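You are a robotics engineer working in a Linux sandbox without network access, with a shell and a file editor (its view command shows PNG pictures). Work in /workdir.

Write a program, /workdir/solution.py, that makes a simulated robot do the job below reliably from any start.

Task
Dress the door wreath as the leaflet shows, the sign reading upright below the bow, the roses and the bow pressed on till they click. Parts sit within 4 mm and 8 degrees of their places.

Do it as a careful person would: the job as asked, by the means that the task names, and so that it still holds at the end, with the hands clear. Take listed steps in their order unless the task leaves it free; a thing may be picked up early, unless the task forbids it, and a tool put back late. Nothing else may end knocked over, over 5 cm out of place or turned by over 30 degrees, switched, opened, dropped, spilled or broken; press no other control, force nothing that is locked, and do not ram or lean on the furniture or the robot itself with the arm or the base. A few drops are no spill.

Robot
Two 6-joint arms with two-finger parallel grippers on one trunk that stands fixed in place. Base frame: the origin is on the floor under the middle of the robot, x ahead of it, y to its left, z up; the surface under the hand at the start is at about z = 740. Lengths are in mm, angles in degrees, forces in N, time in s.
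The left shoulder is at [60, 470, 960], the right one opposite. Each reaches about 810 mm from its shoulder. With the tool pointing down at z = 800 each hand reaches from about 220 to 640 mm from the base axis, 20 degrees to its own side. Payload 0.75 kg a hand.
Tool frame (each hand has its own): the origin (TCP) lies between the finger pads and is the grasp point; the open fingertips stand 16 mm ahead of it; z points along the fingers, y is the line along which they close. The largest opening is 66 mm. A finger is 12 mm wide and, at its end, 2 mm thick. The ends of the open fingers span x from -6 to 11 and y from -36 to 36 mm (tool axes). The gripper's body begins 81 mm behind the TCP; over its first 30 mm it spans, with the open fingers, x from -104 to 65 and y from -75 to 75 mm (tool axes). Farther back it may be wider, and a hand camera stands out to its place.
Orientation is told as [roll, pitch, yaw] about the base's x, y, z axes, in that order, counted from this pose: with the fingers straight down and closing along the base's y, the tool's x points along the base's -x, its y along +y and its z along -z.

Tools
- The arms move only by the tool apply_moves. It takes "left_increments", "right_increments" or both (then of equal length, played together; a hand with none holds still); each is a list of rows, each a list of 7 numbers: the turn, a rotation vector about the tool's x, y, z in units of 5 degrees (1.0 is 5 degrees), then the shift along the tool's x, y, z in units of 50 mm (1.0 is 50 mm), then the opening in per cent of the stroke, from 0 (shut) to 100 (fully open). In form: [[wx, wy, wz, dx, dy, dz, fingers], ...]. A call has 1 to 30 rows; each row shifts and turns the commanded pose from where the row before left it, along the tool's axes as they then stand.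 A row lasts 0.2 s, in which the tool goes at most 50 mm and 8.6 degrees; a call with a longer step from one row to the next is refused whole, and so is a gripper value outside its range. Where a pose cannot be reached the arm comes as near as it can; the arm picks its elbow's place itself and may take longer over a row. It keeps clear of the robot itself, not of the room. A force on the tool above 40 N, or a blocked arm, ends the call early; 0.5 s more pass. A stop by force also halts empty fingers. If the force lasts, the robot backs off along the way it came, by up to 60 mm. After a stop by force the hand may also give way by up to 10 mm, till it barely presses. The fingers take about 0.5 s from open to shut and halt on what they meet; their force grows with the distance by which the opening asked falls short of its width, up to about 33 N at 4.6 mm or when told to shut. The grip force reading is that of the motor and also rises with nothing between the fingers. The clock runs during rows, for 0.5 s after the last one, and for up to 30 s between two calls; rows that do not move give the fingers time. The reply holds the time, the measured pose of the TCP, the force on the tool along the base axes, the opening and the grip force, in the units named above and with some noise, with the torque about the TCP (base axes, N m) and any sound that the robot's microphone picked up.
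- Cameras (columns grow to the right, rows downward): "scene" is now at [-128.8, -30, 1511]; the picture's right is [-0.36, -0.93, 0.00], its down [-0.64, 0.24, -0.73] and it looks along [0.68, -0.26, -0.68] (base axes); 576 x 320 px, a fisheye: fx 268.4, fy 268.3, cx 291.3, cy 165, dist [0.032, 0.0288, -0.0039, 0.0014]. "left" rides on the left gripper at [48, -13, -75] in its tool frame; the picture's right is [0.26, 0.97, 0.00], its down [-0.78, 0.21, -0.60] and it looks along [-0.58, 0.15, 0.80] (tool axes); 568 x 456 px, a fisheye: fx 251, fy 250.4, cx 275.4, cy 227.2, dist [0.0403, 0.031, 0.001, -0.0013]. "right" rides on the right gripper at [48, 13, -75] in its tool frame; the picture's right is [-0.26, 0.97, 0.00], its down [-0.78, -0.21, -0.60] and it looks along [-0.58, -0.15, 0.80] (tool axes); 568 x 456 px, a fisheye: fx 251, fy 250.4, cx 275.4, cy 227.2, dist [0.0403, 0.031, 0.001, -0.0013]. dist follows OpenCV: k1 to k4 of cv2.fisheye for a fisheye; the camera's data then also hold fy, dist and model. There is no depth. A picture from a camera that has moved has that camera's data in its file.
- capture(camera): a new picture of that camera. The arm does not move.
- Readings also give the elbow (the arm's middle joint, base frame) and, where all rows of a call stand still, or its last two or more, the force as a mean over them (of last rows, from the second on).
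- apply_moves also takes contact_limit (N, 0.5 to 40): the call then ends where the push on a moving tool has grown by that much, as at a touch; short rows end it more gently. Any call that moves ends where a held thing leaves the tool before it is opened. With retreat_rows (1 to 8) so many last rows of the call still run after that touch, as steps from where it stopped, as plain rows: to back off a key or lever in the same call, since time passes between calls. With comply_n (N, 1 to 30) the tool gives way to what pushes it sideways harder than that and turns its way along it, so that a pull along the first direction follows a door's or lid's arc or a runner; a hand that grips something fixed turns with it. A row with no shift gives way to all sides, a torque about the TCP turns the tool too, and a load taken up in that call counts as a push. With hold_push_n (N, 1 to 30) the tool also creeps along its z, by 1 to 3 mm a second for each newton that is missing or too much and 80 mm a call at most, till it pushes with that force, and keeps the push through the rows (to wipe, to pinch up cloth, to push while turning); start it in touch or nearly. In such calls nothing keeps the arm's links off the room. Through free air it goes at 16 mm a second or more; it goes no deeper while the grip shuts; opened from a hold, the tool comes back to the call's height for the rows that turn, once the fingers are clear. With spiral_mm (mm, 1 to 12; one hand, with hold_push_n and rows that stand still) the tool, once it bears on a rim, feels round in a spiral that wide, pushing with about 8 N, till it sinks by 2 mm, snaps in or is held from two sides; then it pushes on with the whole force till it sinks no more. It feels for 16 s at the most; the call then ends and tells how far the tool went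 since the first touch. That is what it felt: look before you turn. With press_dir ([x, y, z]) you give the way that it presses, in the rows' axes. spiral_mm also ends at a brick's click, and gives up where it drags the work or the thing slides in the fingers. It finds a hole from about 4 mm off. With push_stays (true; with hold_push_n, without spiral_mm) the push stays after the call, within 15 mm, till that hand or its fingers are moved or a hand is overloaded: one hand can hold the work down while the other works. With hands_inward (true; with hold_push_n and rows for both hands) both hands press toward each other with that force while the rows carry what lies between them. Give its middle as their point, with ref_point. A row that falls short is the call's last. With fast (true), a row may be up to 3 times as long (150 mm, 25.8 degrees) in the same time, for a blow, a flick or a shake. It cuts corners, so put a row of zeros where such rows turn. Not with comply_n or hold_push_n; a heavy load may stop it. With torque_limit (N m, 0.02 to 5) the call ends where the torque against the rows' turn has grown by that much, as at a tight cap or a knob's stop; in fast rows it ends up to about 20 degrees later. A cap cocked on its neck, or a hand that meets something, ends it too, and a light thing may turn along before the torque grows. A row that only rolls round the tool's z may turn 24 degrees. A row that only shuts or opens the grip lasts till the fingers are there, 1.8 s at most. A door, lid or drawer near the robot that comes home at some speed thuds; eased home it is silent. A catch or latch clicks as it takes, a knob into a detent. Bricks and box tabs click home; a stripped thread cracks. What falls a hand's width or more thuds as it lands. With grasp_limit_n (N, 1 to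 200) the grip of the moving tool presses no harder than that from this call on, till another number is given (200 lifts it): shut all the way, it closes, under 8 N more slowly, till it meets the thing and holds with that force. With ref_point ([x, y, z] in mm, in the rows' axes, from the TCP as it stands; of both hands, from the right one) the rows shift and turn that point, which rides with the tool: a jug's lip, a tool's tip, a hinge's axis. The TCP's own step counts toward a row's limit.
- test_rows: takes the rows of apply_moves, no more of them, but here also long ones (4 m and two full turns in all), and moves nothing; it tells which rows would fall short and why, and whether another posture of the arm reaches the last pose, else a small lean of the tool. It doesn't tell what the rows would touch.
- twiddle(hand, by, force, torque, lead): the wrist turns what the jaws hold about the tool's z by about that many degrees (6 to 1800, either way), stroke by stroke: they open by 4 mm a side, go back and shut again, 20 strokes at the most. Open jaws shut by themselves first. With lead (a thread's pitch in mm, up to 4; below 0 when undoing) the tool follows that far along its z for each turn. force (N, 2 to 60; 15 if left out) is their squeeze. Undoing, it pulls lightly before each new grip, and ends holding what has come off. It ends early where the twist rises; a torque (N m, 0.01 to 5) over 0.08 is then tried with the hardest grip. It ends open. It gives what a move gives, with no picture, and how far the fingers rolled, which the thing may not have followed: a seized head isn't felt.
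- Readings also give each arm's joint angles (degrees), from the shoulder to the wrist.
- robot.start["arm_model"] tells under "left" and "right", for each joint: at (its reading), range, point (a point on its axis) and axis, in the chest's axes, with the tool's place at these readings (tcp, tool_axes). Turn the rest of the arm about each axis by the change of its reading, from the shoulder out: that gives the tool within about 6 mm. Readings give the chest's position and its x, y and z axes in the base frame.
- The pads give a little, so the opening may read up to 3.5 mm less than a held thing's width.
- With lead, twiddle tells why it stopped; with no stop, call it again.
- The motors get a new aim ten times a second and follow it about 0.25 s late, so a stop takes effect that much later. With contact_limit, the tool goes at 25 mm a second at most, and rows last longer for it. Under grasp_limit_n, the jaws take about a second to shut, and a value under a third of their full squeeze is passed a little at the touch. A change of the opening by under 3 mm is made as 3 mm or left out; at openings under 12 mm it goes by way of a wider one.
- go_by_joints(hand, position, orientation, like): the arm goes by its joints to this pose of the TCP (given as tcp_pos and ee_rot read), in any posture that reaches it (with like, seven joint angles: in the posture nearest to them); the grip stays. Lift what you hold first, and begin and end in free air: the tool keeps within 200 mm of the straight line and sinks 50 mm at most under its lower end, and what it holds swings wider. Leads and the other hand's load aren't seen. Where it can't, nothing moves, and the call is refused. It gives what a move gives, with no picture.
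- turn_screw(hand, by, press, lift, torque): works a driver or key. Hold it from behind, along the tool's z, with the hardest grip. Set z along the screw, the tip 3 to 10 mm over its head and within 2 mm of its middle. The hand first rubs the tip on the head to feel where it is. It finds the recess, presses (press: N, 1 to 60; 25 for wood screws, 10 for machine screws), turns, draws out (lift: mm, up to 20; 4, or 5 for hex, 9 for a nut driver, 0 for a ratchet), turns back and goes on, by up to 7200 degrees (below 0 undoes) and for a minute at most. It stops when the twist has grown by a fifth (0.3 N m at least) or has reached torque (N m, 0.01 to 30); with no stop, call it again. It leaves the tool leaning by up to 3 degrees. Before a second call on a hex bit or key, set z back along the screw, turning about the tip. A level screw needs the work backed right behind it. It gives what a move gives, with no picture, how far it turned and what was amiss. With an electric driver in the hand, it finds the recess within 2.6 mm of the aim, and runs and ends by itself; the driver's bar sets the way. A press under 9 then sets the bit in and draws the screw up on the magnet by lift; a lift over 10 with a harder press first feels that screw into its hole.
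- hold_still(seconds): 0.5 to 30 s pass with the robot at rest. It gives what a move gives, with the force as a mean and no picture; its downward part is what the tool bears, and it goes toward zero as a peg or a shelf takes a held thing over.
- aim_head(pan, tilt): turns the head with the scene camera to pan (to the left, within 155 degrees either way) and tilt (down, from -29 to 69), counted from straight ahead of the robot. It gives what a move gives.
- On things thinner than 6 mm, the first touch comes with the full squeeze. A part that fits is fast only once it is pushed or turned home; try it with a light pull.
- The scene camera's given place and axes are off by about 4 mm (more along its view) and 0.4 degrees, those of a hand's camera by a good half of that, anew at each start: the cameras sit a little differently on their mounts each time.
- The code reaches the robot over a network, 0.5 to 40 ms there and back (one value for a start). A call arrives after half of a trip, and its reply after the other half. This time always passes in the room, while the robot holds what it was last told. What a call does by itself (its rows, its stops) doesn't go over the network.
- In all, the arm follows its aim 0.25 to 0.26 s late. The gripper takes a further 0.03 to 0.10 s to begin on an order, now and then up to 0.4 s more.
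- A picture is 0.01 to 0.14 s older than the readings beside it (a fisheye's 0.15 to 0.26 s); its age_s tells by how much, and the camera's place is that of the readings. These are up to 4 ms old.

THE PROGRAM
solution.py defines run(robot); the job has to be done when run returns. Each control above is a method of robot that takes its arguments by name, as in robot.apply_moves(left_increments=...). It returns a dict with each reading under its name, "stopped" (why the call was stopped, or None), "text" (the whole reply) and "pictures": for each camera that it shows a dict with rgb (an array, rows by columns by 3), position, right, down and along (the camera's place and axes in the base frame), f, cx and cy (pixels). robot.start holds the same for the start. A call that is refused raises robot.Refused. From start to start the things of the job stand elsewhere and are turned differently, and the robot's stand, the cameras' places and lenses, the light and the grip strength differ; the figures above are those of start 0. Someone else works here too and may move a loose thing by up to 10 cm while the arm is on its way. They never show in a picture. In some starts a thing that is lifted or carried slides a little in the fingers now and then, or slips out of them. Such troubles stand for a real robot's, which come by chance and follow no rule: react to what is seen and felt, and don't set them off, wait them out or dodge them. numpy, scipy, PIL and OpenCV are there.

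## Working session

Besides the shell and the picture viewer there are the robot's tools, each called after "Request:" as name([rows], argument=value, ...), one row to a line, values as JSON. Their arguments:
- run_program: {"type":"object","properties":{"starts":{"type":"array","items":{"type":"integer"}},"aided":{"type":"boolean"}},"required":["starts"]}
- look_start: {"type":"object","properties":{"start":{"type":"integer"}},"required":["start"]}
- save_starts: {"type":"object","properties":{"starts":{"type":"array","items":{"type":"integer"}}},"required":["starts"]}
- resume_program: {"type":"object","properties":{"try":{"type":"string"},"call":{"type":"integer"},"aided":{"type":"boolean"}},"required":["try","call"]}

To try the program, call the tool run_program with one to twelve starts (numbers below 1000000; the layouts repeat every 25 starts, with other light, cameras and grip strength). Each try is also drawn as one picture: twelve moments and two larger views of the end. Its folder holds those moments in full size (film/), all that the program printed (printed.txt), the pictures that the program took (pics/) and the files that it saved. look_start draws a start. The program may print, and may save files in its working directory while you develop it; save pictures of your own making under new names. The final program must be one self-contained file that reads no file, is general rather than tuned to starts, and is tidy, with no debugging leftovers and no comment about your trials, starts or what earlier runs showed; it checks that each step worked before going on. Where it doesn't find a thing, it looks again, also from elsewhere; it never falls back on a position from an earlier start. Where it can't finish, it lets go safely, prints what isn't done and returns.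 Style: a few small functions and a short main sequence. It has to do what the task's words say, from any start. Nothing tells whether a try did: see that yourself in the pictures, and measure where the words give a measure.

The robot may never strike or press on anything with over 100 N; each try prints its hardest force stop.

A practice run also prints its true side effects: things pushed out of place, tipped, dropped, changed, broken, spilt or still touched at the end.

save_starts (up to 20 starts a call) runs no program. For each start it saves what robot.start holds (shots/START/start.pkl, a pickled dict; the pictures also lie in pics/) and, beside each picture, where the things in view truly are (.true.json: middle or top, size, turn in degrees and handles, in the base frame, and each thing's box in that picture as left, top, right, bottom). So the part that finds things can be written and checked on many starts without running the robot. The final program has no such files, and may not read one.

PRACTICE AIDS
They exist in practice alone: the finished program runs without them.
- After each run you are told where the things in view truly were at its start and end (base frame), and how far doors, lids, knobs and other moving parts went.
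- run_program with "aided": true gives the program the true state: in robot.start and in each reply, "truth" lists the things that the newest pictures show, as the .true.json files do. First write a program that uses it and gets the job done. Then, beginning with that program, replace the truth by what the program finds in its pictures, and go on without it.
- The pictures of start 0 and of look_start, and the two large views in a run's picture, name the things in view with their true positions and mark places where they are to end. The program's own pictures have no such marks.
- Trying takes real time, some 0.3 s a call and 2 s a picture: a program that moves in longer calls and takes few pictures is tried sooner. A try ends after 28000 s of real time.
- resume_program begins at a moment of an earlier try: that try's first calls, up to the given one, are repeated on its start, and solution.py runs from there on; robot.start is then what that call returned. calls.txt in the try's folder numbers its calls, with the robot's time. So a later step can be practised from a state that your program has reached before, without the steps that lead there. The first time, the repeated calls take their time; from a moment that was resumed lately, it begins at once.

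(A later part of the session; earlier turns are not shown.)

```bash
cd /workdir; cat dev/src/g_plan.py dev/src/h_bench.py
```

```text
# ---------------------------------------------------------------- planning

SPINS, TILTS, HOVER = np.arange(0, 360, 6), np.arange(-140, 141, 5), 32
EASY, FAIR, HARD = 3, 8, 16  # bounds of strain
ON_ITS_SIDE = turn("y", 80)  # as far as one grasp can right a rose that lies on its face


def grasps(kind):
    """Tool poses in a part's frame, by the direction and the amount of the hand's lean."""
    points = np.c_[5 + 0.12 * np.clip(TILTS, -45, 45) * (not kind.depth), 0 * TILTS, 16 - kind.depth + 0 * TILTS]
    return leaning(kind.pinch * UP, SPINS[:, None], TILTS) @ shift(-points)


def hovering(tool):
    """A tool pose raised within the plane between the fingers, so that they pass a part on both sides."""
    way = UP - tool[..., 2:3, 1] * tool[..., :3, 1]
    return shift(HOVER * way / way[..., 2:]) @ tool


def opening(kind):
    return min(kind.width + (14 if kind.grip < 10 else 20), 66)


def hand_points(width):
    """Points that outline the fingers, the camera and the gripper's body."""
    rim = [(x, y, z) for x in (-104, -60, -20, 20, 65) for y in range(-75, 76, 25) for z in (-81, -111)
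           if abs(y) == 75 or x in (-104, 65) or z == -81]
    return np.concatenate(finger_solids(width, 4)[:2] + [box((24, 34), (-width / 2 - 23, width / 2 + 23), (-54,)), rim])


def strain(bench, arm, kind, poses, obstacles):
    """How awkward each tool pose is; infinite where it is out of reach or the hand would hit something."""
    margin, down = np.zeros(poses.shape[:-2]), poses[..., 2, 2] < -0.5
    margin[down] = np.minimum(arm.margin(poses[down]), arm.margin(hovering(poses[down])) + 3)
    cost, near = np.full(margin.shape, np.inf), margin > 0.5
    points, q = apply(poses[near], hand_points(opening(kind))), arm.solve(poses[near])
    gap = np.full(len(points), 30.0)
    for x, y, radius, top in obstacles:
        gap = np.minimum(gap, np.maximum(np.hypot(points[..., 0] - x, points[..., 1] - y) - radius, points[..., 2] - top).min(1))
    low = (points[..., 2] - floor(bench.board, points)).min(1)
    x, y, z = np.moveaxis(apply(inverse(bench.board), points), -1, 0)
    beyond = np.maximum(np.minimum(x - 190 - z / 3, 330 - abs(y)), np.minimum(y - 430, 70 - z)).max(1, initial=0)
    tried = sum(4 * (norm((poses[near] - pose)[:, :3, 3]) < 40) * (norm((poses[near] - pose)[:, :3, :3].reshape(-1, 9)) < 0.6)
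                for pose in bench.failed)
    cost[near] = (tried + 4 * np.exp(-margin[near] / 8) + 8 * np.exp(-margin[near] / 1.5) + np.exp(-(q[:, 4] - 12) / 12)
                  + (q[:, 3] / 110) ** 2 + (q[:, 5] / 160) ** 2 + np.minimum(beyond / 15, 3)
                  + np.where((gap > -1) & (low > -1), 6 * np.exp(-gap / 4) + 2 * np.exp(-low / 3), np.inf))
    return cost


def table(bench, arm, kind, pose):
    """Strain of every grasp of a part at a pose."""
    cost, allowed = np.full((len(SPINS), len(TILTS)), np.inf), np.isin(SPINS, kind.spins)
    cost[allowed] = strain(bench, arm, kind, pose @ grasps(kind)[allowed], bench.obstacles(kind, pose))
    return cost + ((TILTS - 30) / 70) ** 2


def onward(bench, arm, kind, goal):
    """Strain of every grasp at a goal, with the part in whichever of its like turns is easiest."""
    cost = table(bench, arm, kind, goal)
    return np.min([np.roll(cost, angle // 6, 0) for angle in range(0, 360, kind.period)], 0)


def plays(bench, kind, pose):
    """(pose, cost) of the ways in which the fingers may come at a part: askew where it gives, higher where it lies flat."""
    pose = levelled(pose) if tilt_of(pose) < 7 else pose
    pose = lifted(pose, max(0, floor(bench.board, pose[:3, 3]) + 1 + 1.2 * kind.depth - apply(pose, kind.pinch * UP)[2]))
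    angles = range(-kind.play, kind.play + 1, 10)
    return [(pose @ shift((kind.grip - max(a, 0) / 7) * UP, [0, a, b]) @ shift(-kind.grip * UP), (a * a + b * b) / 150)
            for a in angles for b in angles]


def distrust(reach, grasp):
    """Extra strain of taking a part straight to its seat where the fingers came at it much askew."""
    return HARD * (norm(rotvec(inverse(reach) @ grasp)) > 16)


def best_grasp(bench, kind, pose, goals):
    """(arm, tool pose in the part's frame, grasp, strain) of the easiest way to take a part to one of the (goal, cost)."""
    options = [(None, None, None, np.inf)]
    for arm in bench.arms:
        takings = [(inverse(pose) @ aim, table(bench, arm, kind, aim) + extra) for aim, extra in plays(bench, kind, pose)]
        if min(cost.min() for _, cost in takings) < np.inf:
            first, *others = [onward(bench, arm, kind, goal) + extra for goal, extra in goals]
            for askew, cost in takings:
                cost += np.min([first + distrust(askew, np.eye(4)), *others], 0)
                grasp = grasps(kind).reshape(-1, 4, 4)[cost.argmin()]
                options.append((arm, askew @ grasp, grasp, cost.min()))
    return min(options, key=lambda option: option[-1])


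def best_goal(bench, arm, goals):
    """(index, turn about its axis, strain) of the goal that is easiest for the part as it lies in the fingers."""
    turns = turn("z", np.arange(0, 360, arm.load.period))
    costs = np.array([strain(bench, arm, arm.load, goal @ turns @ inverse(arm.held), bench.obstacles(arm.load, goal)) + extra
                      for goal, extra in goals])
    index, like = np.unravel_index(costs.argmin(), costs.shape)
    return index, turns[like], costs.min()


def resting_places(bench, kind, attitude, near, count, keep_off=()):
    """Poses on free patches of the board near a place, for a part in an attitude and turned in various ways."""
    places = grid([20, 0, 0], BOARD_HALF - kind.radius // 2 - [40, 20], 15).reshape(-1, 3)
    places, centre, poses = apply(bench.board, places), bench.ring[:3, 3] - (DISC - BOARD) * UP, []
    places = np.array([*places[norm(places - centre) > 100]] + [centre] * (kind is ROSETTE))
    obstacles = np.array([*bench.obstacles(kind, attitude, np.inf), *keep_off, *bench.blocked])
    lowest = apply(attitude, np.concatenate(kind.solids))[:, 2].min()
    centred = shift(-middle_of(kind, attitude) * [1, 1, 0] - lowest * UP) @ attitude
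    for turned in turn("z", np.arange(0, 360 if tilt_of(attitude) > 10 else kind.period, 30)) @ centred:
        room = np.min([gaps(places + [x, y, 0], obstacles) - radius for x, y, radius, _ in cylinders([(kind, turned)])], 0)
        cost = np.where(room > 8, norm(places - near) - 3 * np.minimum(room, 30), np.inf)
        for _ in range(count):
            if np.isfinite(cost.min()):
                poses.append(shift(places[cost.argmin()]) @ turned)
                cost[norm(places - places[cost.argmin()]) < 80] = np.inf
    return poses


def stopovers(bench, kind, attitude, pose, seat):
    """(resting place, cost of going on from there to a seat), near the middle and near the part's present pose."""
    bringing = [onward(bench, arm, kind, seat) for arm in bench.arms]
    nears = np.array([330, seat[1, 3] / 3, BOARD]), pose[:3, 3] * [0.8, 1, 1]
    return [(place, 2 + min(HARD, *((table(bench, arm, kind, place) + cost).min() for arm, cost in zip(bench.arms, bringing))))
            for near in nears for place in resting_places(bench, kind, attitude, near, 3)]


# --------------------------------------------------------------- the work bench

BOARD_PINS = [(x, y) for x in (-130, -45, 40) for y in (-190, -275, -360)] + [(133, -297)]
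BATTENS = [(x, y) for x in range(-140, -89, 10) for y in (205, 325)]


class Bench:
    """What is known of the board, the ring, the parts on it and the loose parts."""

    def __init__(self, robot):
        self.robot, self.arms = robot, [Arm(robot, "right"), Arm(robot, "left")]
        self.board, self.ring, self.placed, self.sightings = None, None, [], []
        self.blocked, self.failed, self.misses = [], [], 0  # resting places, grasps and aims that did not work
        self.released = {}  # where a part of each kind last left the fingers

    def nearest_arm(self, place):
        return min(self.arms, key=lambda arm: norm(arm.shoulder - place))

    def use(self, arm):
        """Send the other arm out of this one's way."""
        for other in self.arms:
            if other is not arm:
                other.home()
        return arm

    def seat(self, kind, pegs):
        return self.ring @ seat_on_ring(kind, pegs)

    def missing(self, kind):
        return len(kind.seats) - sum(other is kind for other, _ in self.placed)

    def pinned(self, pegs):
        """Whether something has clicked onto these pegs."""
        return any(kind.clicks and others[0] in pegs for kind, others in self.placed)

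    def on_ring(self):
        return [(kind, self.seat(kind, pegs)) for kind, pegs in self.placed]

    def candidates(self, kind):
        """(rough pose, score) of what looks like a loose part of a kind, the surest first."""
        return sorted(((pose, score) for other, pose, score in self.sightings if other is kind), key=lambda found: -found[1])

    def loose(self):
        return [(kind, pose) for kind in LEAFLET_ORDER for pose, score in self.candidates(kind)[:self.missing(kind)] if score > SURE]

    def forget(self, kind, pose):
        self.sightings = [seen for seen in self.sightings if not same_part(kind, pose, *seen[:2])]

    def take(self, kind, pose):
        """A part has been picked up, from the table or off the ring."""
        self.forget(kind, pose)
        self.placed = [entry for entry, part in zip(self.placed, self.on_ring()) if not same_part(kind, pose, *part)]

    def obstacles(self, kind, pose, within=200):
        """Cylinders around all else that stands near a part."""
        others = [part for part in self.loose() + self.on_ring() if not same_part(kind, pose, *part)]
        fixed = [(self.ring, PEGS, 3, PEG_TOP), (self.board, np.array(BOARD_PINS + BATTENS) @ np.eye(2, 3), 3, BOARD + 8)]
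        fixed += [(self.ring, 100 * heading(np.arange(0, 360, 15)), 22, DISC - 4)] * (kind is not VINE)
        rows = np.concatenate([cylinders(others)] + [[[x, y, radius, top] for x, y, _ in apply(frame, points)]
                                                     for frame, points, radius, top in fixed])
        return rows[norm(rows[:, :2] - pose[:2, 3]) < within]

    def plausibility(self, kind, places):
        """Less than one on the ring and beyond the board's left, near and far edges, where other things are."""
        x, y, _ = np.moveaxis(apply(inverse(self.board), places), -1, 0)
        on_ring = abs(norm((places - self.ring[:3, 3])[..., :2]) - 100) < 45
        return np.where(on_ring | (x > 190) & (y > -230) | (y > 420) | (x < -190), 0.45 if kind is ROSETTE else 0.5, 1)

    def note(self, arm, views):
        """Take in what an arm's survey shows."""
        self.follow_ring(views, whole=True)
        region = grid(self.board[:3, 3] + [30, -270 * arm.side, 0], (300, 380))
        found = spot(views, region, self.plausibility, {kind: self.missing(kind) for kind in LEAFLET_ORDER}, self.on_ring())
        self.sightings = found + [(kind, pose, score) for kind, pose, score in self.sightings
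                                  if arm.side * (pose[1, 3] - self.board[1, 3]) > 40
                                  and not any(same_part(kind, pose, *seen[:2]) for seen in found)]
        TRACE("note", arm.name, [(k.name[:3], *middle_of(k, p)[:2].round().astype(int).tolist(), round(float(s), 2)) for k, p, s in found if s > SURE])

    def survey(self, arm, attempt=0):
        middle = self.board[:3, 3] + 10 * UP + 40 * min(attempt, 1) * heading(140 * attempt)
        self.note(arm, survey_views(self.use(arm), middle))

    def marks(self):
        """Solids on the ring, and the feature of each; of the loop only the eye stays put."""
        covered = {peg for _, pegs in self.placed for peg in pegs}
        marks = [(solid + PEGS[peg], whiteness) for peg in range(8) if peg not in covered for solid in PEG.solids]
        return tuple(zip(*marks, *((apply(seat_on_ring(kind, pegs), solid), kind.feature) for kind, pegs in self.placed
                                   for solid in kind.solids[:1 if kind is LOOP else None])))

    def follow_ring(self, views, whole=False):
        """Fit the ring's pose to the views and tell whether it fits; views of the whole ring also show where it has gone."""
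        marks = self.marks()

        def tried(place, yaw):
            return refine(views, *marks, shift([*place[:2], DISC]) @ turn("z", yaw), [5, 5, 1, 0.3, 0.3, 3], (12, 8, 5, 3, 3))

        pose, score = tried(self.ring[:3, 3], yaw_of(self.ring))
        if whole and score < SURE:
            place = ring_centre(views, self.ring[:3, 3], 150)[0]
            pose, score = best([(pose, score + 0.03)] + [tried(place, yaw_of(self.ring) + angle) for angle in range(-21, 22, 7)])
        TRACE("ring", round(score, 2), pose[:3, 3], round(yaw_of(pose), 1), (pose - self.ring)[:3, 3], ring=pose, draw=(views[-1:], marks[0], pose))
        if score > LIKELY:
            self.ring = top_first(views, pose) if whole and not self.placed else pose
        return score > LIKELY

    def find_ring(self, arm):
        if not self.follow_ring(close_views(arm, self.ring[:3, 3], 230), whole=True):
            raise Trouble("the ring is not in sight")

    def mask(self, views, kinds):
        """Leave the parts of some kinds that are on the ring out of what the views show."""
        for view, (kind, pose) in product(views, self.on_ring()):
            view.hide(pose, kind.solids * (kind in kinds), 4)

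    def inspect(self, kind, guess, least=FAINT):
        """The pose of a part as close views show it near a guess, or None where it fits no better than the least score."""
        near = middle_of(kind, guess)
        views = close_views(self.use(self.nearest_arm(near)), near, 200 if kind is SIGN else 150)
        self.mask(views, [kind])
        pose, score = recognise(kind, views, near, self.board)
        TRACE("inspect", kind.name, round(score, 2), pose[:3, 3], round(tilt_of(pose)), round(yaw_of(pose)), draw=(views, kind, pose), part=(kind, pose))
        self.forget(kind, guess)
        if score > max(least, LIKELY * (self.plausibility(kind, pose[:3, 3]) < 1)):
            self.forget(kind, pose)
            self.sightings.append((kind, pose, 1))
            return pose


def same_part(kind, pose, other, other_pose):
    return kind.name == other.name and norm((middle_of(kind, pose) - middle_of(other, other_pose))[:2]) < kind.radius + 10


def scene_ring(robot):
    """The ring's middle as the head's camera shows it."""
    for pan, tilt in ((0, 48), (25, 40), (-25, 40)):
        robot.aim_head(pan=pan, tilt=tilt)
        robot.hold_still(seconds=0.5)
        centre, score = ring_centre([View(robot.capture(camera="scene")["pictures"]["scene"])], (490, 0), (250, 350))
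        TRACE("scene", centre, score)
        if score > 0.08:
            return centre
    raise Trouble("the ring is not in sight")


def calibrate_arms(bench):
    """Calibrate both arms on the ring and bring them into one frame; all is done anew where the ring has been moved."""
    rings, centre = {}, scene_ring(bench.robot)
    for attempt in range(8):
        arm = next(arm for arm in bench.arms if arm not in rings)
        arm.errors, arm.base = np.zeros(15), np.eye(4)
        views = ring_views(arm, centre)
        arm.home()
        errors, ring, scores = calibrate(arm, views, centre)
        before, centre = centre, scene_ring(bench.robot)
        TRACE("calibrate", arm.name, errors, np.round(scores, 2), ring[:3, 3])
        if norm(centre - before) > 8:
            rings = {}
        elif min(scores) > 0.3 - 0.07 * attempt:
            arm.errors, rings[arm] = errors, ring
        if len(rings) == 2:
            right, left = bench.arms
            pegs_apart = np.rint((yaw_of(rings[left]) - yaw_of(rings[right])) / 45)
            bench.ring, left.base = rings[right], rings[right] @ turn("z", 45 * pegs_apart) @ inverse(rings[left])
            return
    raise Trouble("the arms could not be calibrated on the ring")


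def get_bearings(bench):
    """Calibrate the arms and survey the table; tells whether that worked."""
    try:
        for arm in bench.arms:
            arm.home()
        calibrate_arms(bench)
        views = {arm: survey_views(bench.use(arm), bench.ring[:3, 3] - 15 * UP) for arm in bench.arms}
    except Trouble as trouble:
        print(f"Looking round failed: {trouble}.")
        return False
    bench.board = find_board(sum(views.values(), []), bench.ring[:3, 3])
    TRACE("board", bench.board[:3, 3], yaw_of(bench.board))
    for arm in bench.arms:
        bench.note(arm, views[arm])
    return True
```

```bash
cd /workdir; cat dev/src/i_moves.py
```

```text
# ---------------------------------------------------------------- handling

SEARCH = [(-1, 0), (-3, 0), (1, 0), (-1, 2), (-1, 0), (-1, -2)]  # mm along and across the line of sight


def grab(arm, kind, tool):
    """Come down from above a tool pose and close the fingers on a part; the loop's wire is only hemmed in."""
    tips = (5, 0, 16)
    arm.settle(hovering(tool), tips, 1.5, 4)
    arm.line(tool, 10, free=False)
    arm.settle(tool, tips, 1.4, 3 if kind.width > 40 else 1.5)
    arm.fingers(kind.width * (kind is WIRE), grasp_limit_n=20 if kind in (SIGN, PEG, LEAF) else 40)
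    TRACE("grab", kind.name, arm.width, apply(arm.tool(), tips) - apply(tool, tips), arm.joints)
    if abs(arm.width - kind.width) > 3 + kind.width / 10:
        raise Trouble(f"the fingers did not close on the {kind.name} as they should")


def release(arm, kind):
    """Open the fingers, only a little over a flat part, and rise clear of what they held."""
    arm.fingers(min(arm.width + (14 if kind.clicks else 7), 66))
    arm.load = None
    arm.line(arm.raised(hovering(arm.tool()), 0), 10)
    arm.fingers(opening(kind))


def pick(bench, arm, kind, pose, reach, grasp):
    """Take a loose part; reach is the tool's pose in the part's frame, grasp what it is once the part has straightened."""
    bench.failed.append(pose @ reach)
    bench.use(arm).fingers(opening(kind))
    arm.travel(hovering(pose @ reach))
    view = arm.look()
    seen, score = refine([view], kind.solids, kind.feature, pose, [2, 2, 1, 1, 1, 2], (12, 8, 5, 3), shift(middle_of(kind, pose)))
    TRACE("last look", kind.name, round(score, 2), (seen - pose)[:3, 3], draw=([view], kind, seen), part=(kind, seen))
    if score < FAINT:
        raise Trouble(f"the {kind.name} is no longer where it was")
    grab(arm, kind, seen @ reach)
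    bench.take(kind, pose)
    arm.load, arm.origin, arm.glances, arm.clicked = kind, seen, [], False
    arm.held = arm.grasped = squeezed(kind, inverse(arm.tool()) @ seen, grasp)
    arm.line(arm.raised(arm.tool(), arm.tool()[2, 3] + HOVER), 10, free=False)
    arm.look()
    bench.failed.pop()


def steer(arm, goal, within=0.8):
    """Bring the held part to a pose through free air."""
    arm.line(goal @ inverse(arm.held), 10)
    arm.settle(goal @ inverse(arm.held), arm.held[:3, 3], within, 2.5 * within)


def above(arm, goal):
    """How far the held part is above a pose."""
    return (arm.tool() @ arm.held - goal)[2, 3]


def sink(arm, goal):
    """Lower the held part toward a pose; how far it stays above it."""
    arm.line(goal @ inverse(arm.held), 5, free=False)
    return above(arm, goal)


def set_down(bench, arm, goal):
    """Put the held part down; a place at which something is in the way is not tried again."""
    kind = arm.load
    bench.blocked.append([*middle_of(kind, goal)[:2], 30, DISC])
    arm.travel(lifted(goal, HOVER + 15) @ inverse(arm.held))
    arm.look()
    steer(arm, lifted(goal, 8), 1.5)
    if sink(arm, lifted(goal, -1)) < 1.5:
        sink(arm, lifted(goal, -3))
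    release(arm, kind)
    bench.blocked.pop()
    bench.sightings.append((kind, goal, 1))


def press_home(arm, seat):
    """Feel for the hole where the part sits on the tip, then press harder and harder till it clicks; stop where it has missed."""
    if above(arm, seat) > 5:
        arm.seek()
    found = arm.tool()
    TRACE("seek", arm.clicked, (arm.tool() @ arm.held - seat)[:3, 3])
    with suppress(Trouble):
        for force in (13, 18, 23, 28):
            if not arm.clicked and -6 - force / 10 < above(arm, seat) < 6.5:
                arm.press(found, force)
                TRACE("press", force, arm.clicked, (arm.tool() @ arm.held - seat)[:3, 3])
        arm.follow([arm.joints], free=False)
    return arm.clicked


def slide_home(arm, seat):
    """Lower a part that is on its peg's tip; where it catches on the peg's shoulder, feel for the way on."""
    if arm.load is not SIGN:
        sink(arm, lifted(seat, -0.5))
    for _ in range(3):
        TRACE("slide", (arm.tool() @ arm.held - seat)[:3, 3])
        if above(arm, seat) > 3.5:
            arm.seek()


def approach(bench, arm, local):
    """Go above a tool pose that is given in the ring's frame; a view from there, to which the ring has been fitted."""
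    for again in (False, True):
        arm.travel(arm.raised(bench.ring @ local))
        view = arm.look()
        if bench.follow_ring([view]) or again:
            return view
        bench.find_ring(arm)


def thread(bench, arm, pegs, like):
    """Lower the held part onto its pegs. After a miss, aim a little to one side; the loop and the bow need a new grasp then."""
    kind = arm.load
    local, tips = seat_on_ring(kind, pegs) @ like, PEG_TOP - DISC - 11.5 * kind.clicks
    for _ in range(1 if kind in (LOOP, BOW) else 3):
        view = approach(bench, arm, local @ inverse(arm.held))
        steer(arm, lifted(bench.ring @ local, tips + 9), 2)
        bench.follow_ring([view, arm.look()])
        sight = turn("z", bearing((bench.ring @ local - view.pose)[:3, 3]))
        seat = shift(apply(sight, (*SEARCH[bench.misses % len(SEARCH)], 0))) @ bench.ring @ local
        steer(arm, lifted(seat, tips + 5))
        TRACE("hover", (arm.tool() @ arm.held - seat)[:3, 3], arm.joints.round(), look=arm, pegs=pegs)
        lag = sink(arm, lifted(seat, tips - 9.5))
        TRACE("sink", lag)
        if press_home(arm, seat) if kind.clicks else lag < 5.5:
            bench.misses = 0
            return kind.clicks or slide_home(arm, seat)
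        bench.misses += 1
        arm.line(lifted(arm.tool(), tips + 9 - above(arm, seat)), 5, free=False)
    raise Trouble(f"the {kind.name} would not go onto its peg")


def put_back(bench, arm):
    """Set the held part down on a free patch, upright if the arm can, or else where it came from."""
    arm.line(arm.raised(arm.tool()), 15, free=False)
    goals = [(arm.origin, 8)] + [(pose, extra) for attitude, extra in ((LOBES.get(arm.load, np.eye(4)), 0), (arm.tool() @ arm.held, 5))
                                 for pose in resting_places(bench, arm.load, attitude, arm.shoulder * [7, 0.5, 0.8], 4)]
    index, like, cost = best_goal(bench, arm, goals)
    TRACE("put back", index, round(cost, 1), goals[index][0][:3, 3])
    set_down(bench, arm, goals[index][0] @ like)


def let_go(bench):
    """Set down what a hand still holds, open the fingers and raise the hands."""
    for arm in bench.arms:
        if arm.load and not arm.holds():
            x, y, _ = middle_of(arm.load, arm.tool() @ arm.held)
            bench.released[arm.load] = [shift(np.array([x, y, DISC]) - arm.load.middle)]
        for _ in range(3):
            if arm.holds() and not arm.clicked:
                with suppress(Trouble):
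                    put_back(bench, arm)
        arm.load = None
        with suppress(Trouble):
            arm.fingers(min(arm.width + 20, 66))
            arm.travel(arm.raised(arm.tool()))


def carry(bench, kind, pose, goal_lists):
    """Pick a part up for one of the (goal, cost); later lists of them count only while the earlier ones are a strain.

    The arm, the index of the goal that suits the part as it lies in the fingers, the goal, and the part's turn there."""
    goals, cost, goal_lists = [], np.inf, filter(None, goal_lists)
    for more in goal_lists:
        goals += more
        arm, reach, grasp, cost = best_grasp(bench, kind, pose, goals)
        TRACE("plan", kind.name, len(goals), arm and arm.name, round(cost, 1))
        if cost < FAIR:
            break
    if cost == np.inf:
        raise Trouble(f"the {kind.name} is out of reach")
    pick(bench, arm, kind, pose, reach, grasp)
    goals[0] = goals[0][0], goals[0][1] + distrust(reach, grasp)
    for more in chain([[]], goal_lists):
        goals += more
        index, like, cost = best_goal(bench, arm, goals)
        TRACE("goal", index, round(cost, 1))
        if cost < 1.5 * FAIR:
            break
    if cost == np.inf:
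        raise Trouble(f"the {kind.name} lies badly in the fingers")
    return arm, index, goals[index][0], like


def within_grasp(bench, pose):
    """The bow's pose; where it is tipped so that no hand gets at its knot, it is first moved by one of its lobes."""
    arm = bench.nearest_arm(pose[:3, 3])
    costs = {kind: min(table(bench, arm, kind, aim).min() + extra for aim, extra in plays(bench, kind, pose @ frame)) + FAIR * (kind is not BOW)
             for kind, frame in {BOW: np.eye(4), **LOBES}.items()}
    lobe = min(costs, key=costs.get)
    TRACE("within grasp", list(costs.values()))
    if lobe is BOW:
        return pose
    places = stopovers(bench, BOW, pose, pose, bench.seat(BOW, *BOW.seats))
    arm, index, goal, _ = carry(bench, lobe, pose @ LOBES[lobe], [[(place @ LOBES[lobe], cost) for place, cost in places]])
    set_down(bench, arm, goal)
    return bench.inspect(BOW, places[index][0])


def move_aside(bench, kind, guess, keep_off):
    pose = bench.inspect(kind, guess)
    if pose is not None:
        near = bench.nearest_arm(pose[:3, 3]).shoulder * [7, 0.5, 0.8]
        places = ([(goal, 0) for goal in resting_places(bench, kind, attitude, near, 4, keep_off)] for attitude in (np.eye(4), pose))
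        arm, _, goal, like = carry(bench, kind, pose, places)
        set_down(bench, arm, goal @ like)


def take_hold(bench, holds, motion=np.eye(4)):
    """Close the fingers on the easiest of some (kind, pose) on the ring, in a way that also suits it after a motion."""
    moved = copy(bench)
    moved.ring = motion @ bench.ring
    costs = [[table(bench, arm, kind, pose) + table(moved, arm, kind, motion @ pose) for kind, pose in holds] for arm in bench.arms]
    side, hold, spin, tilt = np.unravel_index(np.argmin(costs), np.shape(costs))
    arm, (kind, pose) = bench.arms[side], holds[hold]
    TRACE("take hold", kind.name, motion[:3, 3], arm.name, hold, np.min(costs))
    if np.min(costs) > 2 * HARD:
        raise Trouble(f"the {kind.name} on the ring is out of reach")
    local = inverse(bench.ring) @ pose @ grasps(kind)[spin, tilt]
    bench.failed.append(bench.ring @ local)
    bench.use(arm).fingers(opening(kind))
    approach(bench, arm, local)
    arm.line(hovering(bench.ring @ local))
    grab(arm, kind, bench.ring @ local)
    bench.failed.pop()
    return arm, kind


def twist(bench, kind, pegs, angle):
    """Turn a part on its peg back by the angle that it is off."""
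    others = copy(bench)
    others.placed = [entry for entry in bench.placed if entry != (kind, pegs)]
    arm, handle = take_hold(others, handles(kind, bench.seat(kind, pegs) @ turn("z", angle), bench.pinned(pegs)))
    bench.ring, seat = others.ring, others.seat(kind, pegs)
    arm.line(seat @ turn("z", -angle) @ inverse(seat) @ arm.tool(), 5, free=False)
    release(arm, handle)


def slide_ring(bench, holds, motion):
    """Move the ring on the board by one of some (kind, pose) on it."""
    arm, handle = take_hold(bench, holds, motion)
    arm.line(motion @ arm.tool(), 6, free=False)
    bench.ring = motion @ bench.ring
    release(arm, handle)
    bench.find_ring(arm)


def turn_ring(bench):
    """Turn the bare ring by its vine till its top is the far side."""
    for _ in range(8):
        try:
            bench.find_ring(bench.use(bench.nearest_arm(bench.ring[:3, 3])))
            angle = np.clip(wrap(yaw_of(bench.board) - yaw_of(bench.ring)), -50, 50)
            if abs(angle) < 15:
                return
            holds = [(VINE, bench.ring @ turn("z", 45 * peg + 22.5) @ shift(PEGS[0])) for peg in range(8)]
            slide_ring(bench, holds, bench.ring @ turn("z", angle) @ inverse(bench.ring))
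        except Trouble as trouble:
            TRACE("TROUBLE", trouble)
            let_go(bench)


def best_pull(bench, toward, reluctance):
    """(peg, step, cylinders swept, loose parts in the way, gain) of the pull that brings the ring nearest to a place."""
    pulls, centre = [(None, None, None, [], 12)], bench.ring[:3, 3]
    for peg, length in product(range(2, 7), range(15, 140, 5)):
        step = length * heading(yaw_of(bench.ring) + 45 * peg)
        sweep = np.array([[*(centre + share * step)[:2], 126, DISC] for share in (0.4, 0.7, 1)])
        x, y, _ = apply(inverse(bench.board), centre + step)
        blockers = [part for part in bench.loose() if (gaps(cylinders([part]), sweep) < cylinders([part])[:, 2]).any()]
        if x > -75 and abs(y) < 58 and SIGN not in (kind for kind, _ in blockers):
            gain = norm(centre[:2] - toward) - norm((centre + step)[:2] - toward)
            pulls.append((peg, step, sweep, blockers, gain - reluctance * len(blockers)))
    return best(pulls)


def draw_ring(bench, toward, reluctance=40):
    """Slide the ring over the free middle of the board toward a place; loose parts in its way are moved first."""
    for _ in range(3):
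        peg, step, sweep, blockers, _ = best_pull(bench, toward, reluctance)
        if peg is None:
            return
        try:
            for kind, pose in blockers:
                move_aside(bench, kind, pose, sweep + [0, 0, 20, 0])
            rose = [(kind, bench.seat(kind, pegs)) for kind, pegs in bench.placed if kind.clicks and peg in pegs]
            slide_ring(bench, rose or [(PEG, bench.ring @ shift(PEGS[peg]))], shift(step))
        except Trouble as trouble:
            TRACE("TROUBLE", trouble)
            let_go(bench)
```

```bash
cd /workdir; cat dev/src/j_main.py dev/src/x_log.py; cat dev/mk.sh dev/n.sh dev/lib.py; ls; ls runs 2>/dev/null | tail -30
```

```text
# ------------------------------------------------------------------ the job

def choices(bench, kind, pegs, attempt):
    """Rough poses of the loose parts of a kind; the nearest to the seat comes first, and another on each new attempt."""
    poses = [pose for other, pose in bench.loose() if other is kind]
    poses.sort(key=lambda pose: norm((pose - bench.seat(kind, pegs))[:3, 3]))
    first = attempt % max(len(poses), 1)
    return poses[first:] + poses[:first]


def find(bench, kind, pegs, attempt):
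    """The pose of a loose part of a kind; where a look fails, both hands look from other places and less will do."""
    likely = [bench.nearest_arm(pose[:3, 3]) for pose in choices(bench, kind, pegs, attempt)[:1]]
    for again, arms in enumerate((likely, bench.arms, bench.arms)):
        for arm in arms:
            bench.survey(arm, attempt + again)
        sure = choices(bench, kind, pegs, attempt)
        faint = [pose for pose, _ in bench.candidates(kind)[len(sure):len(sure) + 2 * again]]
        for guess in bench.released.pop(kind, []) + sure + faint:
            pose = bench.inspect(kind, guess, max(0.36 - 0.03 * (attempt + again), FAINT))
            if pose is not None:
                return pose
    raise Trouble(f"no loose {kind.name} is in sight")


def bring_within_reach(bench, kind, pegs, attempt):
    """Draw the ring toward the arm on the part's side where the seat is a strain for it."""
    for pose in choices(bench, kind, pegs, attempt)[:1]:
        arm = bench.nearest_arm(pose[:3, 3])
        costs = {arm: onward(bench, arm, kind, bench.seat(kind, pegs)).min() for arm in bench.arms}
        TRACE("reach", kind.name, pegs, arm.name, list(costs.values()))
        if costs[arm] > EASY:
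            draw_ring(bench, (300, -120 * arm.side), 40 if min(costs.values()) < FAIR else 3)


def deliver(bench, kind, pegs, pose):
    """Take a part to its seat, by way of resting places where one grasp does not do.

    The loop creeps round on its peg till the bow is on it, so it is set straight each time just before."""
    for _ in range(4):
        pose = within_grasp(bench, pose) if kind is BOW and pose is not None else pose
        if pose is None or kind is BOW and mount(bench, LOOP, pegs) and (LOOP, pegs) not in bench.placed:
            break
        seat = bench.seat(kind, pegs)
        attitudes = (np.eye(4), pose) if tilt_of(pose) < 100 else (ON_ITS_SIDE,)
        goal_lists = chain([[(seat, 0)]], (stopovers(bench, kind, attitude, pose, seat) for attitude in attitudes))
        arm, index, goal, like = carry(bench, kind, pose, goal_lists)
        if index == 0:
            thread(bench, arm, pegs, like)
            bench.placed.append((kind, pegs))
            return release(arm, kind)
        set_down(bench, arm, goal @ like)
        pose = bench.inspect(kind, goal @ like)
    raise Trouble(f"the {kind.name} did not get to its peg")


def seen_at_seat(bench, kind, pegs):
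    """The pose of a part on its pegs as close views show it, or None; the other hand looks where one fails."""
    middle = middle_of(kind, bench.seat(kind, pegs))
    for arm in sorted(bench.arms, key=lambda arm: norm(arm.tool()[:3, 3] - middle)):
        views = close_views(bench.use(arm), middle, 200 if kind is SIGN else 150)
        bench.follow_ring(views, whole=True)
        bench.mask(views, [] if kind.clicks else [RED, WHITE, BOW])
        seat = bench.seat(kind, pegs)
        starts = [lifted(seat, 10)] + [seat @ turn("z", angle) for angle in (0, -12, 12, -24, 24)]
        pose, score = best(refine(views, kind.solids, kind.feature, start, [1.5, 1.5, 2, 3, 4, 5]) for start in starts)
        TRACE("check", kind.name, round(score, 2), (inverse(seat) @ pose)[:3, 3], round(tilt_of(pose), 1), round(wrap(yaw_of(inverse(seat) @ pose), kind.period), 1), draw=(views, kind, pose), part=(kind, pose), ring=bench.ring)
        if score > LIKELY:
            return pose


def true_up(bench, kind, pegs):
    """Check a part on the ring: put it on anew where it is not down on its peg, and turn it where it is askew."""
    pinned = bench.pinned(pegs)
    for _ in range(4):
        pose = seen_at_seat(bench, kind, pegs)
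        if pose is None:
            bench.placed = [entry for entry in bench.placed if pinned or entry != (kind, pegs)]
            bench.released[kind] = [bench.seat(kind, pegs)]
            raise Trouble(f"the {kind.name} is not seen at its place")
        error = inverse(bench.seat(kind, pegs)) @ pose
        angle = wrap(yaw_of(error), kind.period)
        if not pinned and (norm(error[:3, 3]) > (7 if kind is LOOP else 5) or tilt_of(error) > {LOOP: 15, SIGN: 3}.get(kind, 7)):
            deliver(bench, kind, pegs, pose)
        elif abs(angle) < (8 if kind.clicks else 3 if kind is LOOP and not pinned else 4.5):
            return
        elif kind.clicks:
            break
        else:
            if kind is LOOP and pinned:
                draw_ring(bench, (300, -120 * bench.nearest_arm(pose[:3, 3]).side))
            twist(bench, kind, pegs, angle)
    raise Trouble(f"the {kind.name} does not lie as it should")


def mount(bench, kind, pegs):
    """Fill one seat or check it, starting anew after whatever goes wrong; what is still amiss then, or None."""
    for attempt in range(8):
        try:
            if (kind, pegs) not in bench.placed:
                bring_within_reach(bench, kind, pegs, attempt)
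                deliver(bench, kind, pegs, find(bench, kind, pegs, attempt))
            if kind not in (RED, WHITE):
                true_up(bench, kind, pegs)
            return None
        except Trouble as trouble:
            TRACE("TROUBLE", trouble)
            amiss = str(trouble)
            let_go(bench)
            if attempt > 0 and bench.pinned(pegs):
                break
    return amiss


def dress(bench, amiss):
    """Put the parts on in the leaflet's order; those that can still turn are checked again at the end."""
    turn_ring(bench)
    draw_ring(bench, (330, 0))
    for kind in (*LEAFLET_ORDER, LOOP, ROSETTE):
        for pegs in kind.seats:
            amiss[kind, pegs] = mount(bench, kind, pegs)
            if (kind, pegs) not in bench.placed:
                return


def run(robot):
    bench = Bench(robot)
    TRACE("bench", bench=bench)
    amiss = {(kind, pegs): "not put on" for kind in LEAFLET_ORDER for pegs in kind.seats}
    if any(get_bearings(bench) for _ in range(3)):
        dress(bench, amiss)
    for arm in bench.arms:
        with suppress(Trouble):
            arm.home()
    for (kind, pegs), reason in amiss.items():
        if reason:
            print(f"Not done: the {kind.name} on the {PEG_NAMES[pegs[0]]} peg ({reason}).")
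    if not any(amiss.values()):
        print("The wreath is dressed.")




# ---- development logging
import pickle, time, traceback, os
LOG=[]; KEEP={}; STATE={'n':0,'truth':[],'img':0,'t0':time.time(),'caps':0}
np.set_printoptions(precision=1,suppress=True,linewidth=250,legacy='1.25') if np.__version__[0]=='2' else np.set_printoptions(precision=1,suppress=True,linewidth=250)
def say(*a): print(f'[{STATE["n"]}]',*a,file=open('notes.txt','a'))
KN={'red rose head':RED,'white rose head':WHITE,'leaf rosette':ROSETTE,'gold bow':BOW,'hanging loop':LOOP,'welcome sign':SIGN}
def tpose(t):
    k=KN[t['name']]; off={BOW:[12,0,0],LOOP:[-31.5,0,0],ROSETTE:[0,4.2,0]}.get(k,[0,0,0]); z=t['foot_top_z'][0]
    return shift([*t['centre'][:2],z])@turn('z',t['yaw']+90)@shift(off)
def crop(view,c,half,solids=(),n=240):
    eye=view.pose[:3,3]; d=np.asarray(c,float)-eye; D=norm(d); d/=D
    r=np.cross(d,[0,0,1.] if eye[2]>300 else [-.7,0,-.7]); r/=norm(r); u=np.cross(r,d); a=np.linspace(-half,half,n)
    uv=view.project(c+a[None,:,None]*r-a[:,None,None]*u).astype(np.float32)
    im=cv2.remap((np.clip(view.colour,0,1)*255).astype(np.uint8),uv,None,cv2.INTER_CUBIC)
    if len(solids):
        P,N,_=outline(view.project,solids,4.0); ok=sample(view.clear,view.project(P))[0]>.9; Q=P-eye; Q=Q*(D/np.maximum(Q@d,1e-3))[:,None]
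        for x,y in zip((Q@r)[ok],(Q@u)[ok]):
            if abs(x)<half and abs(y)<half: cv2.circle(im,(int(round((x+half)/(2*half)*(n-1))),int(round((half-y)/(2*half)*(n-1)))),1,(0,255,255),-1)
    return im
def TRACE(*a,draw=None,ring=None,part=None,look=None,pegs=None,only=True,bench=None):
  if bench: KEEP["bench"]=bench
  if not only: return
  try:
    a=[round(float(x),2) if isinstance(x,(float,np.floating)) else x for x in a]; T=STATE['truth']
    if look is not None and T:
        STATE['spy'].capture(camera=look.name); T=STATE['truth']; R=STATE.get('ring'); b=KEEP['bench']
        if R is not None:
            seat=R@turn('z',45*np.rint((yaw_of(b.ring)-yaw_of(R))/45))@seat_on_ring(look.load,pegs); c=[t for t in T if KN.get(t['name']) is look.load and t['foot_top_z'][0]>790]
            if c: t=min(c,key=lambda t:norm(tpose(t)[:2,3]-seat[:2,3])); a+=['TRUE',(tpose(t)-seat)[:3,3],'tilt',t['tilt'],'yaw',round(wrap(t['yaw']+90-yaw_of(seat),look.load.period))]
    if ring is not None and STATE.get('ring') is not None: a+=['ringerr',(ring-STATE['ring'])[:2,3],round(wrap(yaw_of(ring)-yaw_of(STATE['ring']),45),1)]
    if part is not None:
        c=[t for t in T if KN.get(t['name']) is part[0]]
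        if c: t=min(c,key=lambda t:norm(tpose(t)[:3,3]-part[1][:3,3])); a+=['parterr',(part[1]-tpose(t))[:3,3],'T',t['tilt'],'yaw',round(wrap(yaw_of(part[1])-t['yaw']-90,part[0].period))]
    if draw is not None:
        V,k,P=draw; S=[apply(P,s) for s in getattr(k,'solids',k)]; pts=np.concatenate(S); c=(pts.min(0)+pts.max(0))/2; half=max(50,1.15*norm(pts-c).max())
        os.makedirs('draw',exist_ok=True)
        for v in V[:3]:
            STATE['img']+=1; im=crop(v,c,half,S); cv2.putText(im,f'{STATE["img"]} {a[0]}',(2,12),0,.45,(255,255,0),1); cv2.imwrite(f'draw/{STATE["img"]}.jpg',im[...,::-1])
        a+=[f'#{STATE["img"]}']
    say(*a)
    if a[0]=='TROUBLE': print(STATE['n'],a[1])
  except Exception: say('trace failed',a,traceback.format_exc()[-300:])
class Spy:
    def __init__(s,robot): s.r=robot; s.start=robot.start; s.Refused=robot.Refused
    def __getattr__(s,name):
        def call(**kw):
            assert STATE['n']<KEEP.get('limit',2700),'too many calls'
            r=getattr(s.r,name)(**kw); STATE['n']+=1
            if name=='capture':
                STATE['caps']+=1; STATE['truth']=r.get('truth',[])
                for t in STATE['truth']:
                    if 'vine' in t['name']: STATE['ring']=shift([*t['centre'][:2],DISC])@turn('z',t['yaw']+90)
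            h=[l for l in r['text'].split('\n') if 'heard' in l]
            if h or r['stopped']: say('   >>',h,r['stopped'])
            LOG.append((name,kw,{k:v for k,v in r.items() if k!='pictures'})); return r
        return call
main=run
def run(robot):
    spy=STATE['spy']=Spy(robot); t=time.time()
    try: main(spy)
    except Exception: say(traceback.format_exc()); print(traceback.format_exc()[-600:])
    finally:
        say('real time',time.time()-t,'cpu',time.process_time(),'pictures',STATE['caps'])
        pickle.dump(LOG,open('log.pkl','wb'))
        if 'bench' in KEEP: pickle.dump({a.name:(a.errors,a.base,a.mount) for a in KEEP['bench'].arms},open('cal.pkl','wb'))
#!/bin/bash
cd /workdir; cat dev/src/[a-w]_*.py dev/src/x_log.py "$@" > solution.py; python3 -m py_compile solution.py
#!/bin/bash
# usage: n.sh run start from to [regex]
awk -v a=$3 -v b=$4 'match($0,/^\[[0-9]+\]/){n=substr($0,2,RLENGTH-2)+0} n>=a&&n<=b' /workdir/runs/$(printf %03d $1)_start$2/notes.txt | tr -s ' ' | sed 's/\[ /[/g; s/ \]/]/g; s/hanging loop/loop/; s/leaf rosette/rosette/; s/\. / /g; s/\.\]/]/g' | grep -E "${5:-.}" | cut -c1-${W:-170}
import sys, glob, pickle, time
sys.path.insert(0,'/workdir/dev')
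for f in sorted(glob.glob('/workdir/dev/src/[a-w]_*.py')): exec(compile(open(f).read(),f,'exec'))
TRACE=lambda *a,**k:None
from view import sheet
from truths import truth as truth0
np.set_printoptions(precision=2,suppress=True,linewidth=220)
class Rb:
    def __init__(s,start): s.start=start
def shot(n): return pickle.load(open(f'/workdir/shots/{n}/start.pkl','rb'))
def rgb(v): return (np.clip(v.colour,0,1)*255).astype(np.uint8)
def crop(view,c,half,solids=(),n=300,gamma=1,solids2=()):
    eye=view.pose[:3,3]; d=np.asarray(c,float)-eye; D=norm(d); d/=D
    r=np.cross(d,[0,0,1.]); r/=norm(r); u=np.cross(r,d); a=np.linspace(-half,half,n)
    uv=view.project(c+a[None,:,None]*r-a[:,None,None]*u).astype(np.float32)
    im=cv2.remap(rgb(view),uv,None,cv2.INTER_CUBIC)
    if gamma!=1: im=(255*(im/255.)**gamma).astype(np.uint8)
    for S,col in((solids,(0,255,255)),(solids2,(255,0,255))):
      if len(S):
        P,N,_=outline(view.project,S,3.0); ok=sample(view.clear,view.project(P))[0]>.9; Q=P-eye; Q=Q*(D/(Q@d))[:,None]
        for x,y,o in zip(Q@r,Q@u,ok): cv2.circle(im,(int(round((x+half)/(2*half)*(n-1))),int(round((half-y)/(2*half)*(n-1)))),1 if o else 0,col,-1)
    return im
def mkview(im,pose,focus,centre,dist,hand=None):
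    v=View(dict(rgb=im,f=focus[0],fy=focus[1],cx=centre[0],cy=centre[1],dist=list(dist),position=pose[:3,3],right=pose[:3,0],down=pose[:3,1],along=pose[:3,2]))
    if hand is not None: v.name,v.tool=hand[:2]; v.hide(v.tool,finger_solids(hand[2]),6)
    return v
def data(n,tag='020'):
    o=pickle.load(open(f'/workdir/runs/{tag}_start{n}/views.pkl','rb'))
    return dict(scene=mkview(*o['scene'][0]),truth=o['scene'][1],survey=[mkview(*p) for p,_ in o['survey']],close=[(t,[mkview(*p) for p,_ in V],[x for _,x in V]) for t,V in o['close']])
def runlog(tag): return pickle.load(open(glob.glob(f'/workdir/runs/{tag}')[0]+'/log.pkl','rb'))
def u8(x): return (np.clip(x,0,1)*255).astype(np.uint8)
KN={'red rose head':RED,'white rose head':WHITE,'leaf rosette':ROSETTE,'gold bow':BOW,'hanging loop':LOOP,'welcome sign':SIGN}
def tpose(t):
    k=KN[t['name']]; off={BOW:[12,0,0],LOOP:[-31.5,0,0],ROSETTE:[0,4.2,0]}.get(k,[0,0,0]); z=t['foot_top_z'][0]
    if k is LOOP and z in(748,739): z+=1
    return shift([*t['centre'][:2],z])@turn('z',t['yaw']+90)@shift(off)
def data2(n,tag='021'):
    o=pickle.load(open(f'/workdir/runs/{tag}_start{n}/views.pkl','rb'))
    T={}
    for a,V in o['survey'].items():
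        for p,tr in V:
            for t in tr: T[t['name'],tuple(t['centre'])]=t
    return dict(scene=mkview(*o['scene'][0]),truth=list(T.values()),survey={a:[mkview(*p) for p,_ in V] for a,V in o['survey'].items()},close=[(t,V) for t,V in o['close']],cal=o['cal'],start=o['start'])
def tboard(n):
    b=[t for t in truth0(n%25) if 'board' in t['name']][0]; return shift(b['centre'])@turn('z',b['yaw']+90)
import json, os
class Replay:
    """Views of a finished run by call number (as in notes.txt)."""
    def __init__(s,run,start):
        s.d=glob.glob(f'/workdir/runs/{run:03d}_start{start}')[0]; s.L=pickle.load(open(s.d+'/log.pkl','rb'))
        F=sorted((f for f in glob.glob(s.d+'/pics/*.png') if '/000_' not in f),key=lambda f:int(os.path.basename(f).split('_')[0]))
        s.files=dict(zip(s.caps(1,99999),F))
        s.arms={a:Arm(Rb(shot(0)),a) for a in('left','right')}
        if os.path.exists(s.d+'/cal.pkl'):
            for a,(e,b,m) in pickle.load(open(s.d+'/cal.pkl','rb')).items(): s.arms[a].errors,s.arms[a].base,s.arms[a].mount=e,b,m
        else:
            for h in pickle.load(open(s.d+'/hand.pkl','rb')): s.arms[h['hand'][0][0][5][0]].errors=h['errors']
            for a,arm in s.arms.items():
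                n=[n for n in s.caps(1,200) if s.L[n-1][1]['camera']==a][0]; arm.read(s.L[n-2][2]); arm.mount=inverse(arm.forward(arm.joints))@camera_pose(s.pic(n,a))
    def pic(s,n,a):
        f=s.files[n][:-4]; p=json.load(open(f+'.json')); p['rgb']=cv2.imread(f+'.png')[...,::-1]; return p
    def caps(s,a,b): return [n for n in range(a,min(b,len(s.L))+1) if s.L[n-1][0]=='capture']
    def view(s,n):
        a=s.L[n-1][1]['camera']
        if a=='scene': return View(s.pic(n,a))
        s.arms[a].read(s.L[n-2][2]); return View(s.pic(n,a),s.arms[a])
    def truth(s,n): return s.L[n-1][2].get('truth',[])
    def last(s,n,count=3): return [s.view(c) for c in s.caps(max(1,n-80),n)[-count:]]
__pycache__
dev
old
pics
runs
shots
solution.py
start0
tmp
029_start10
029_start15
029_start16
029_start17
029_start18
029_start19
029_start20
029_start21
029_start22
029_start24
029_start4
029_start8
030_start21
031_start10
031_start21
032_start1
032_start23
033_start1
033_start19
033_start21
033_start23
034_start22
035_start1
035_start16
035_start22
035_start24
036_start1
036_start22
036_start24
036_start47
```

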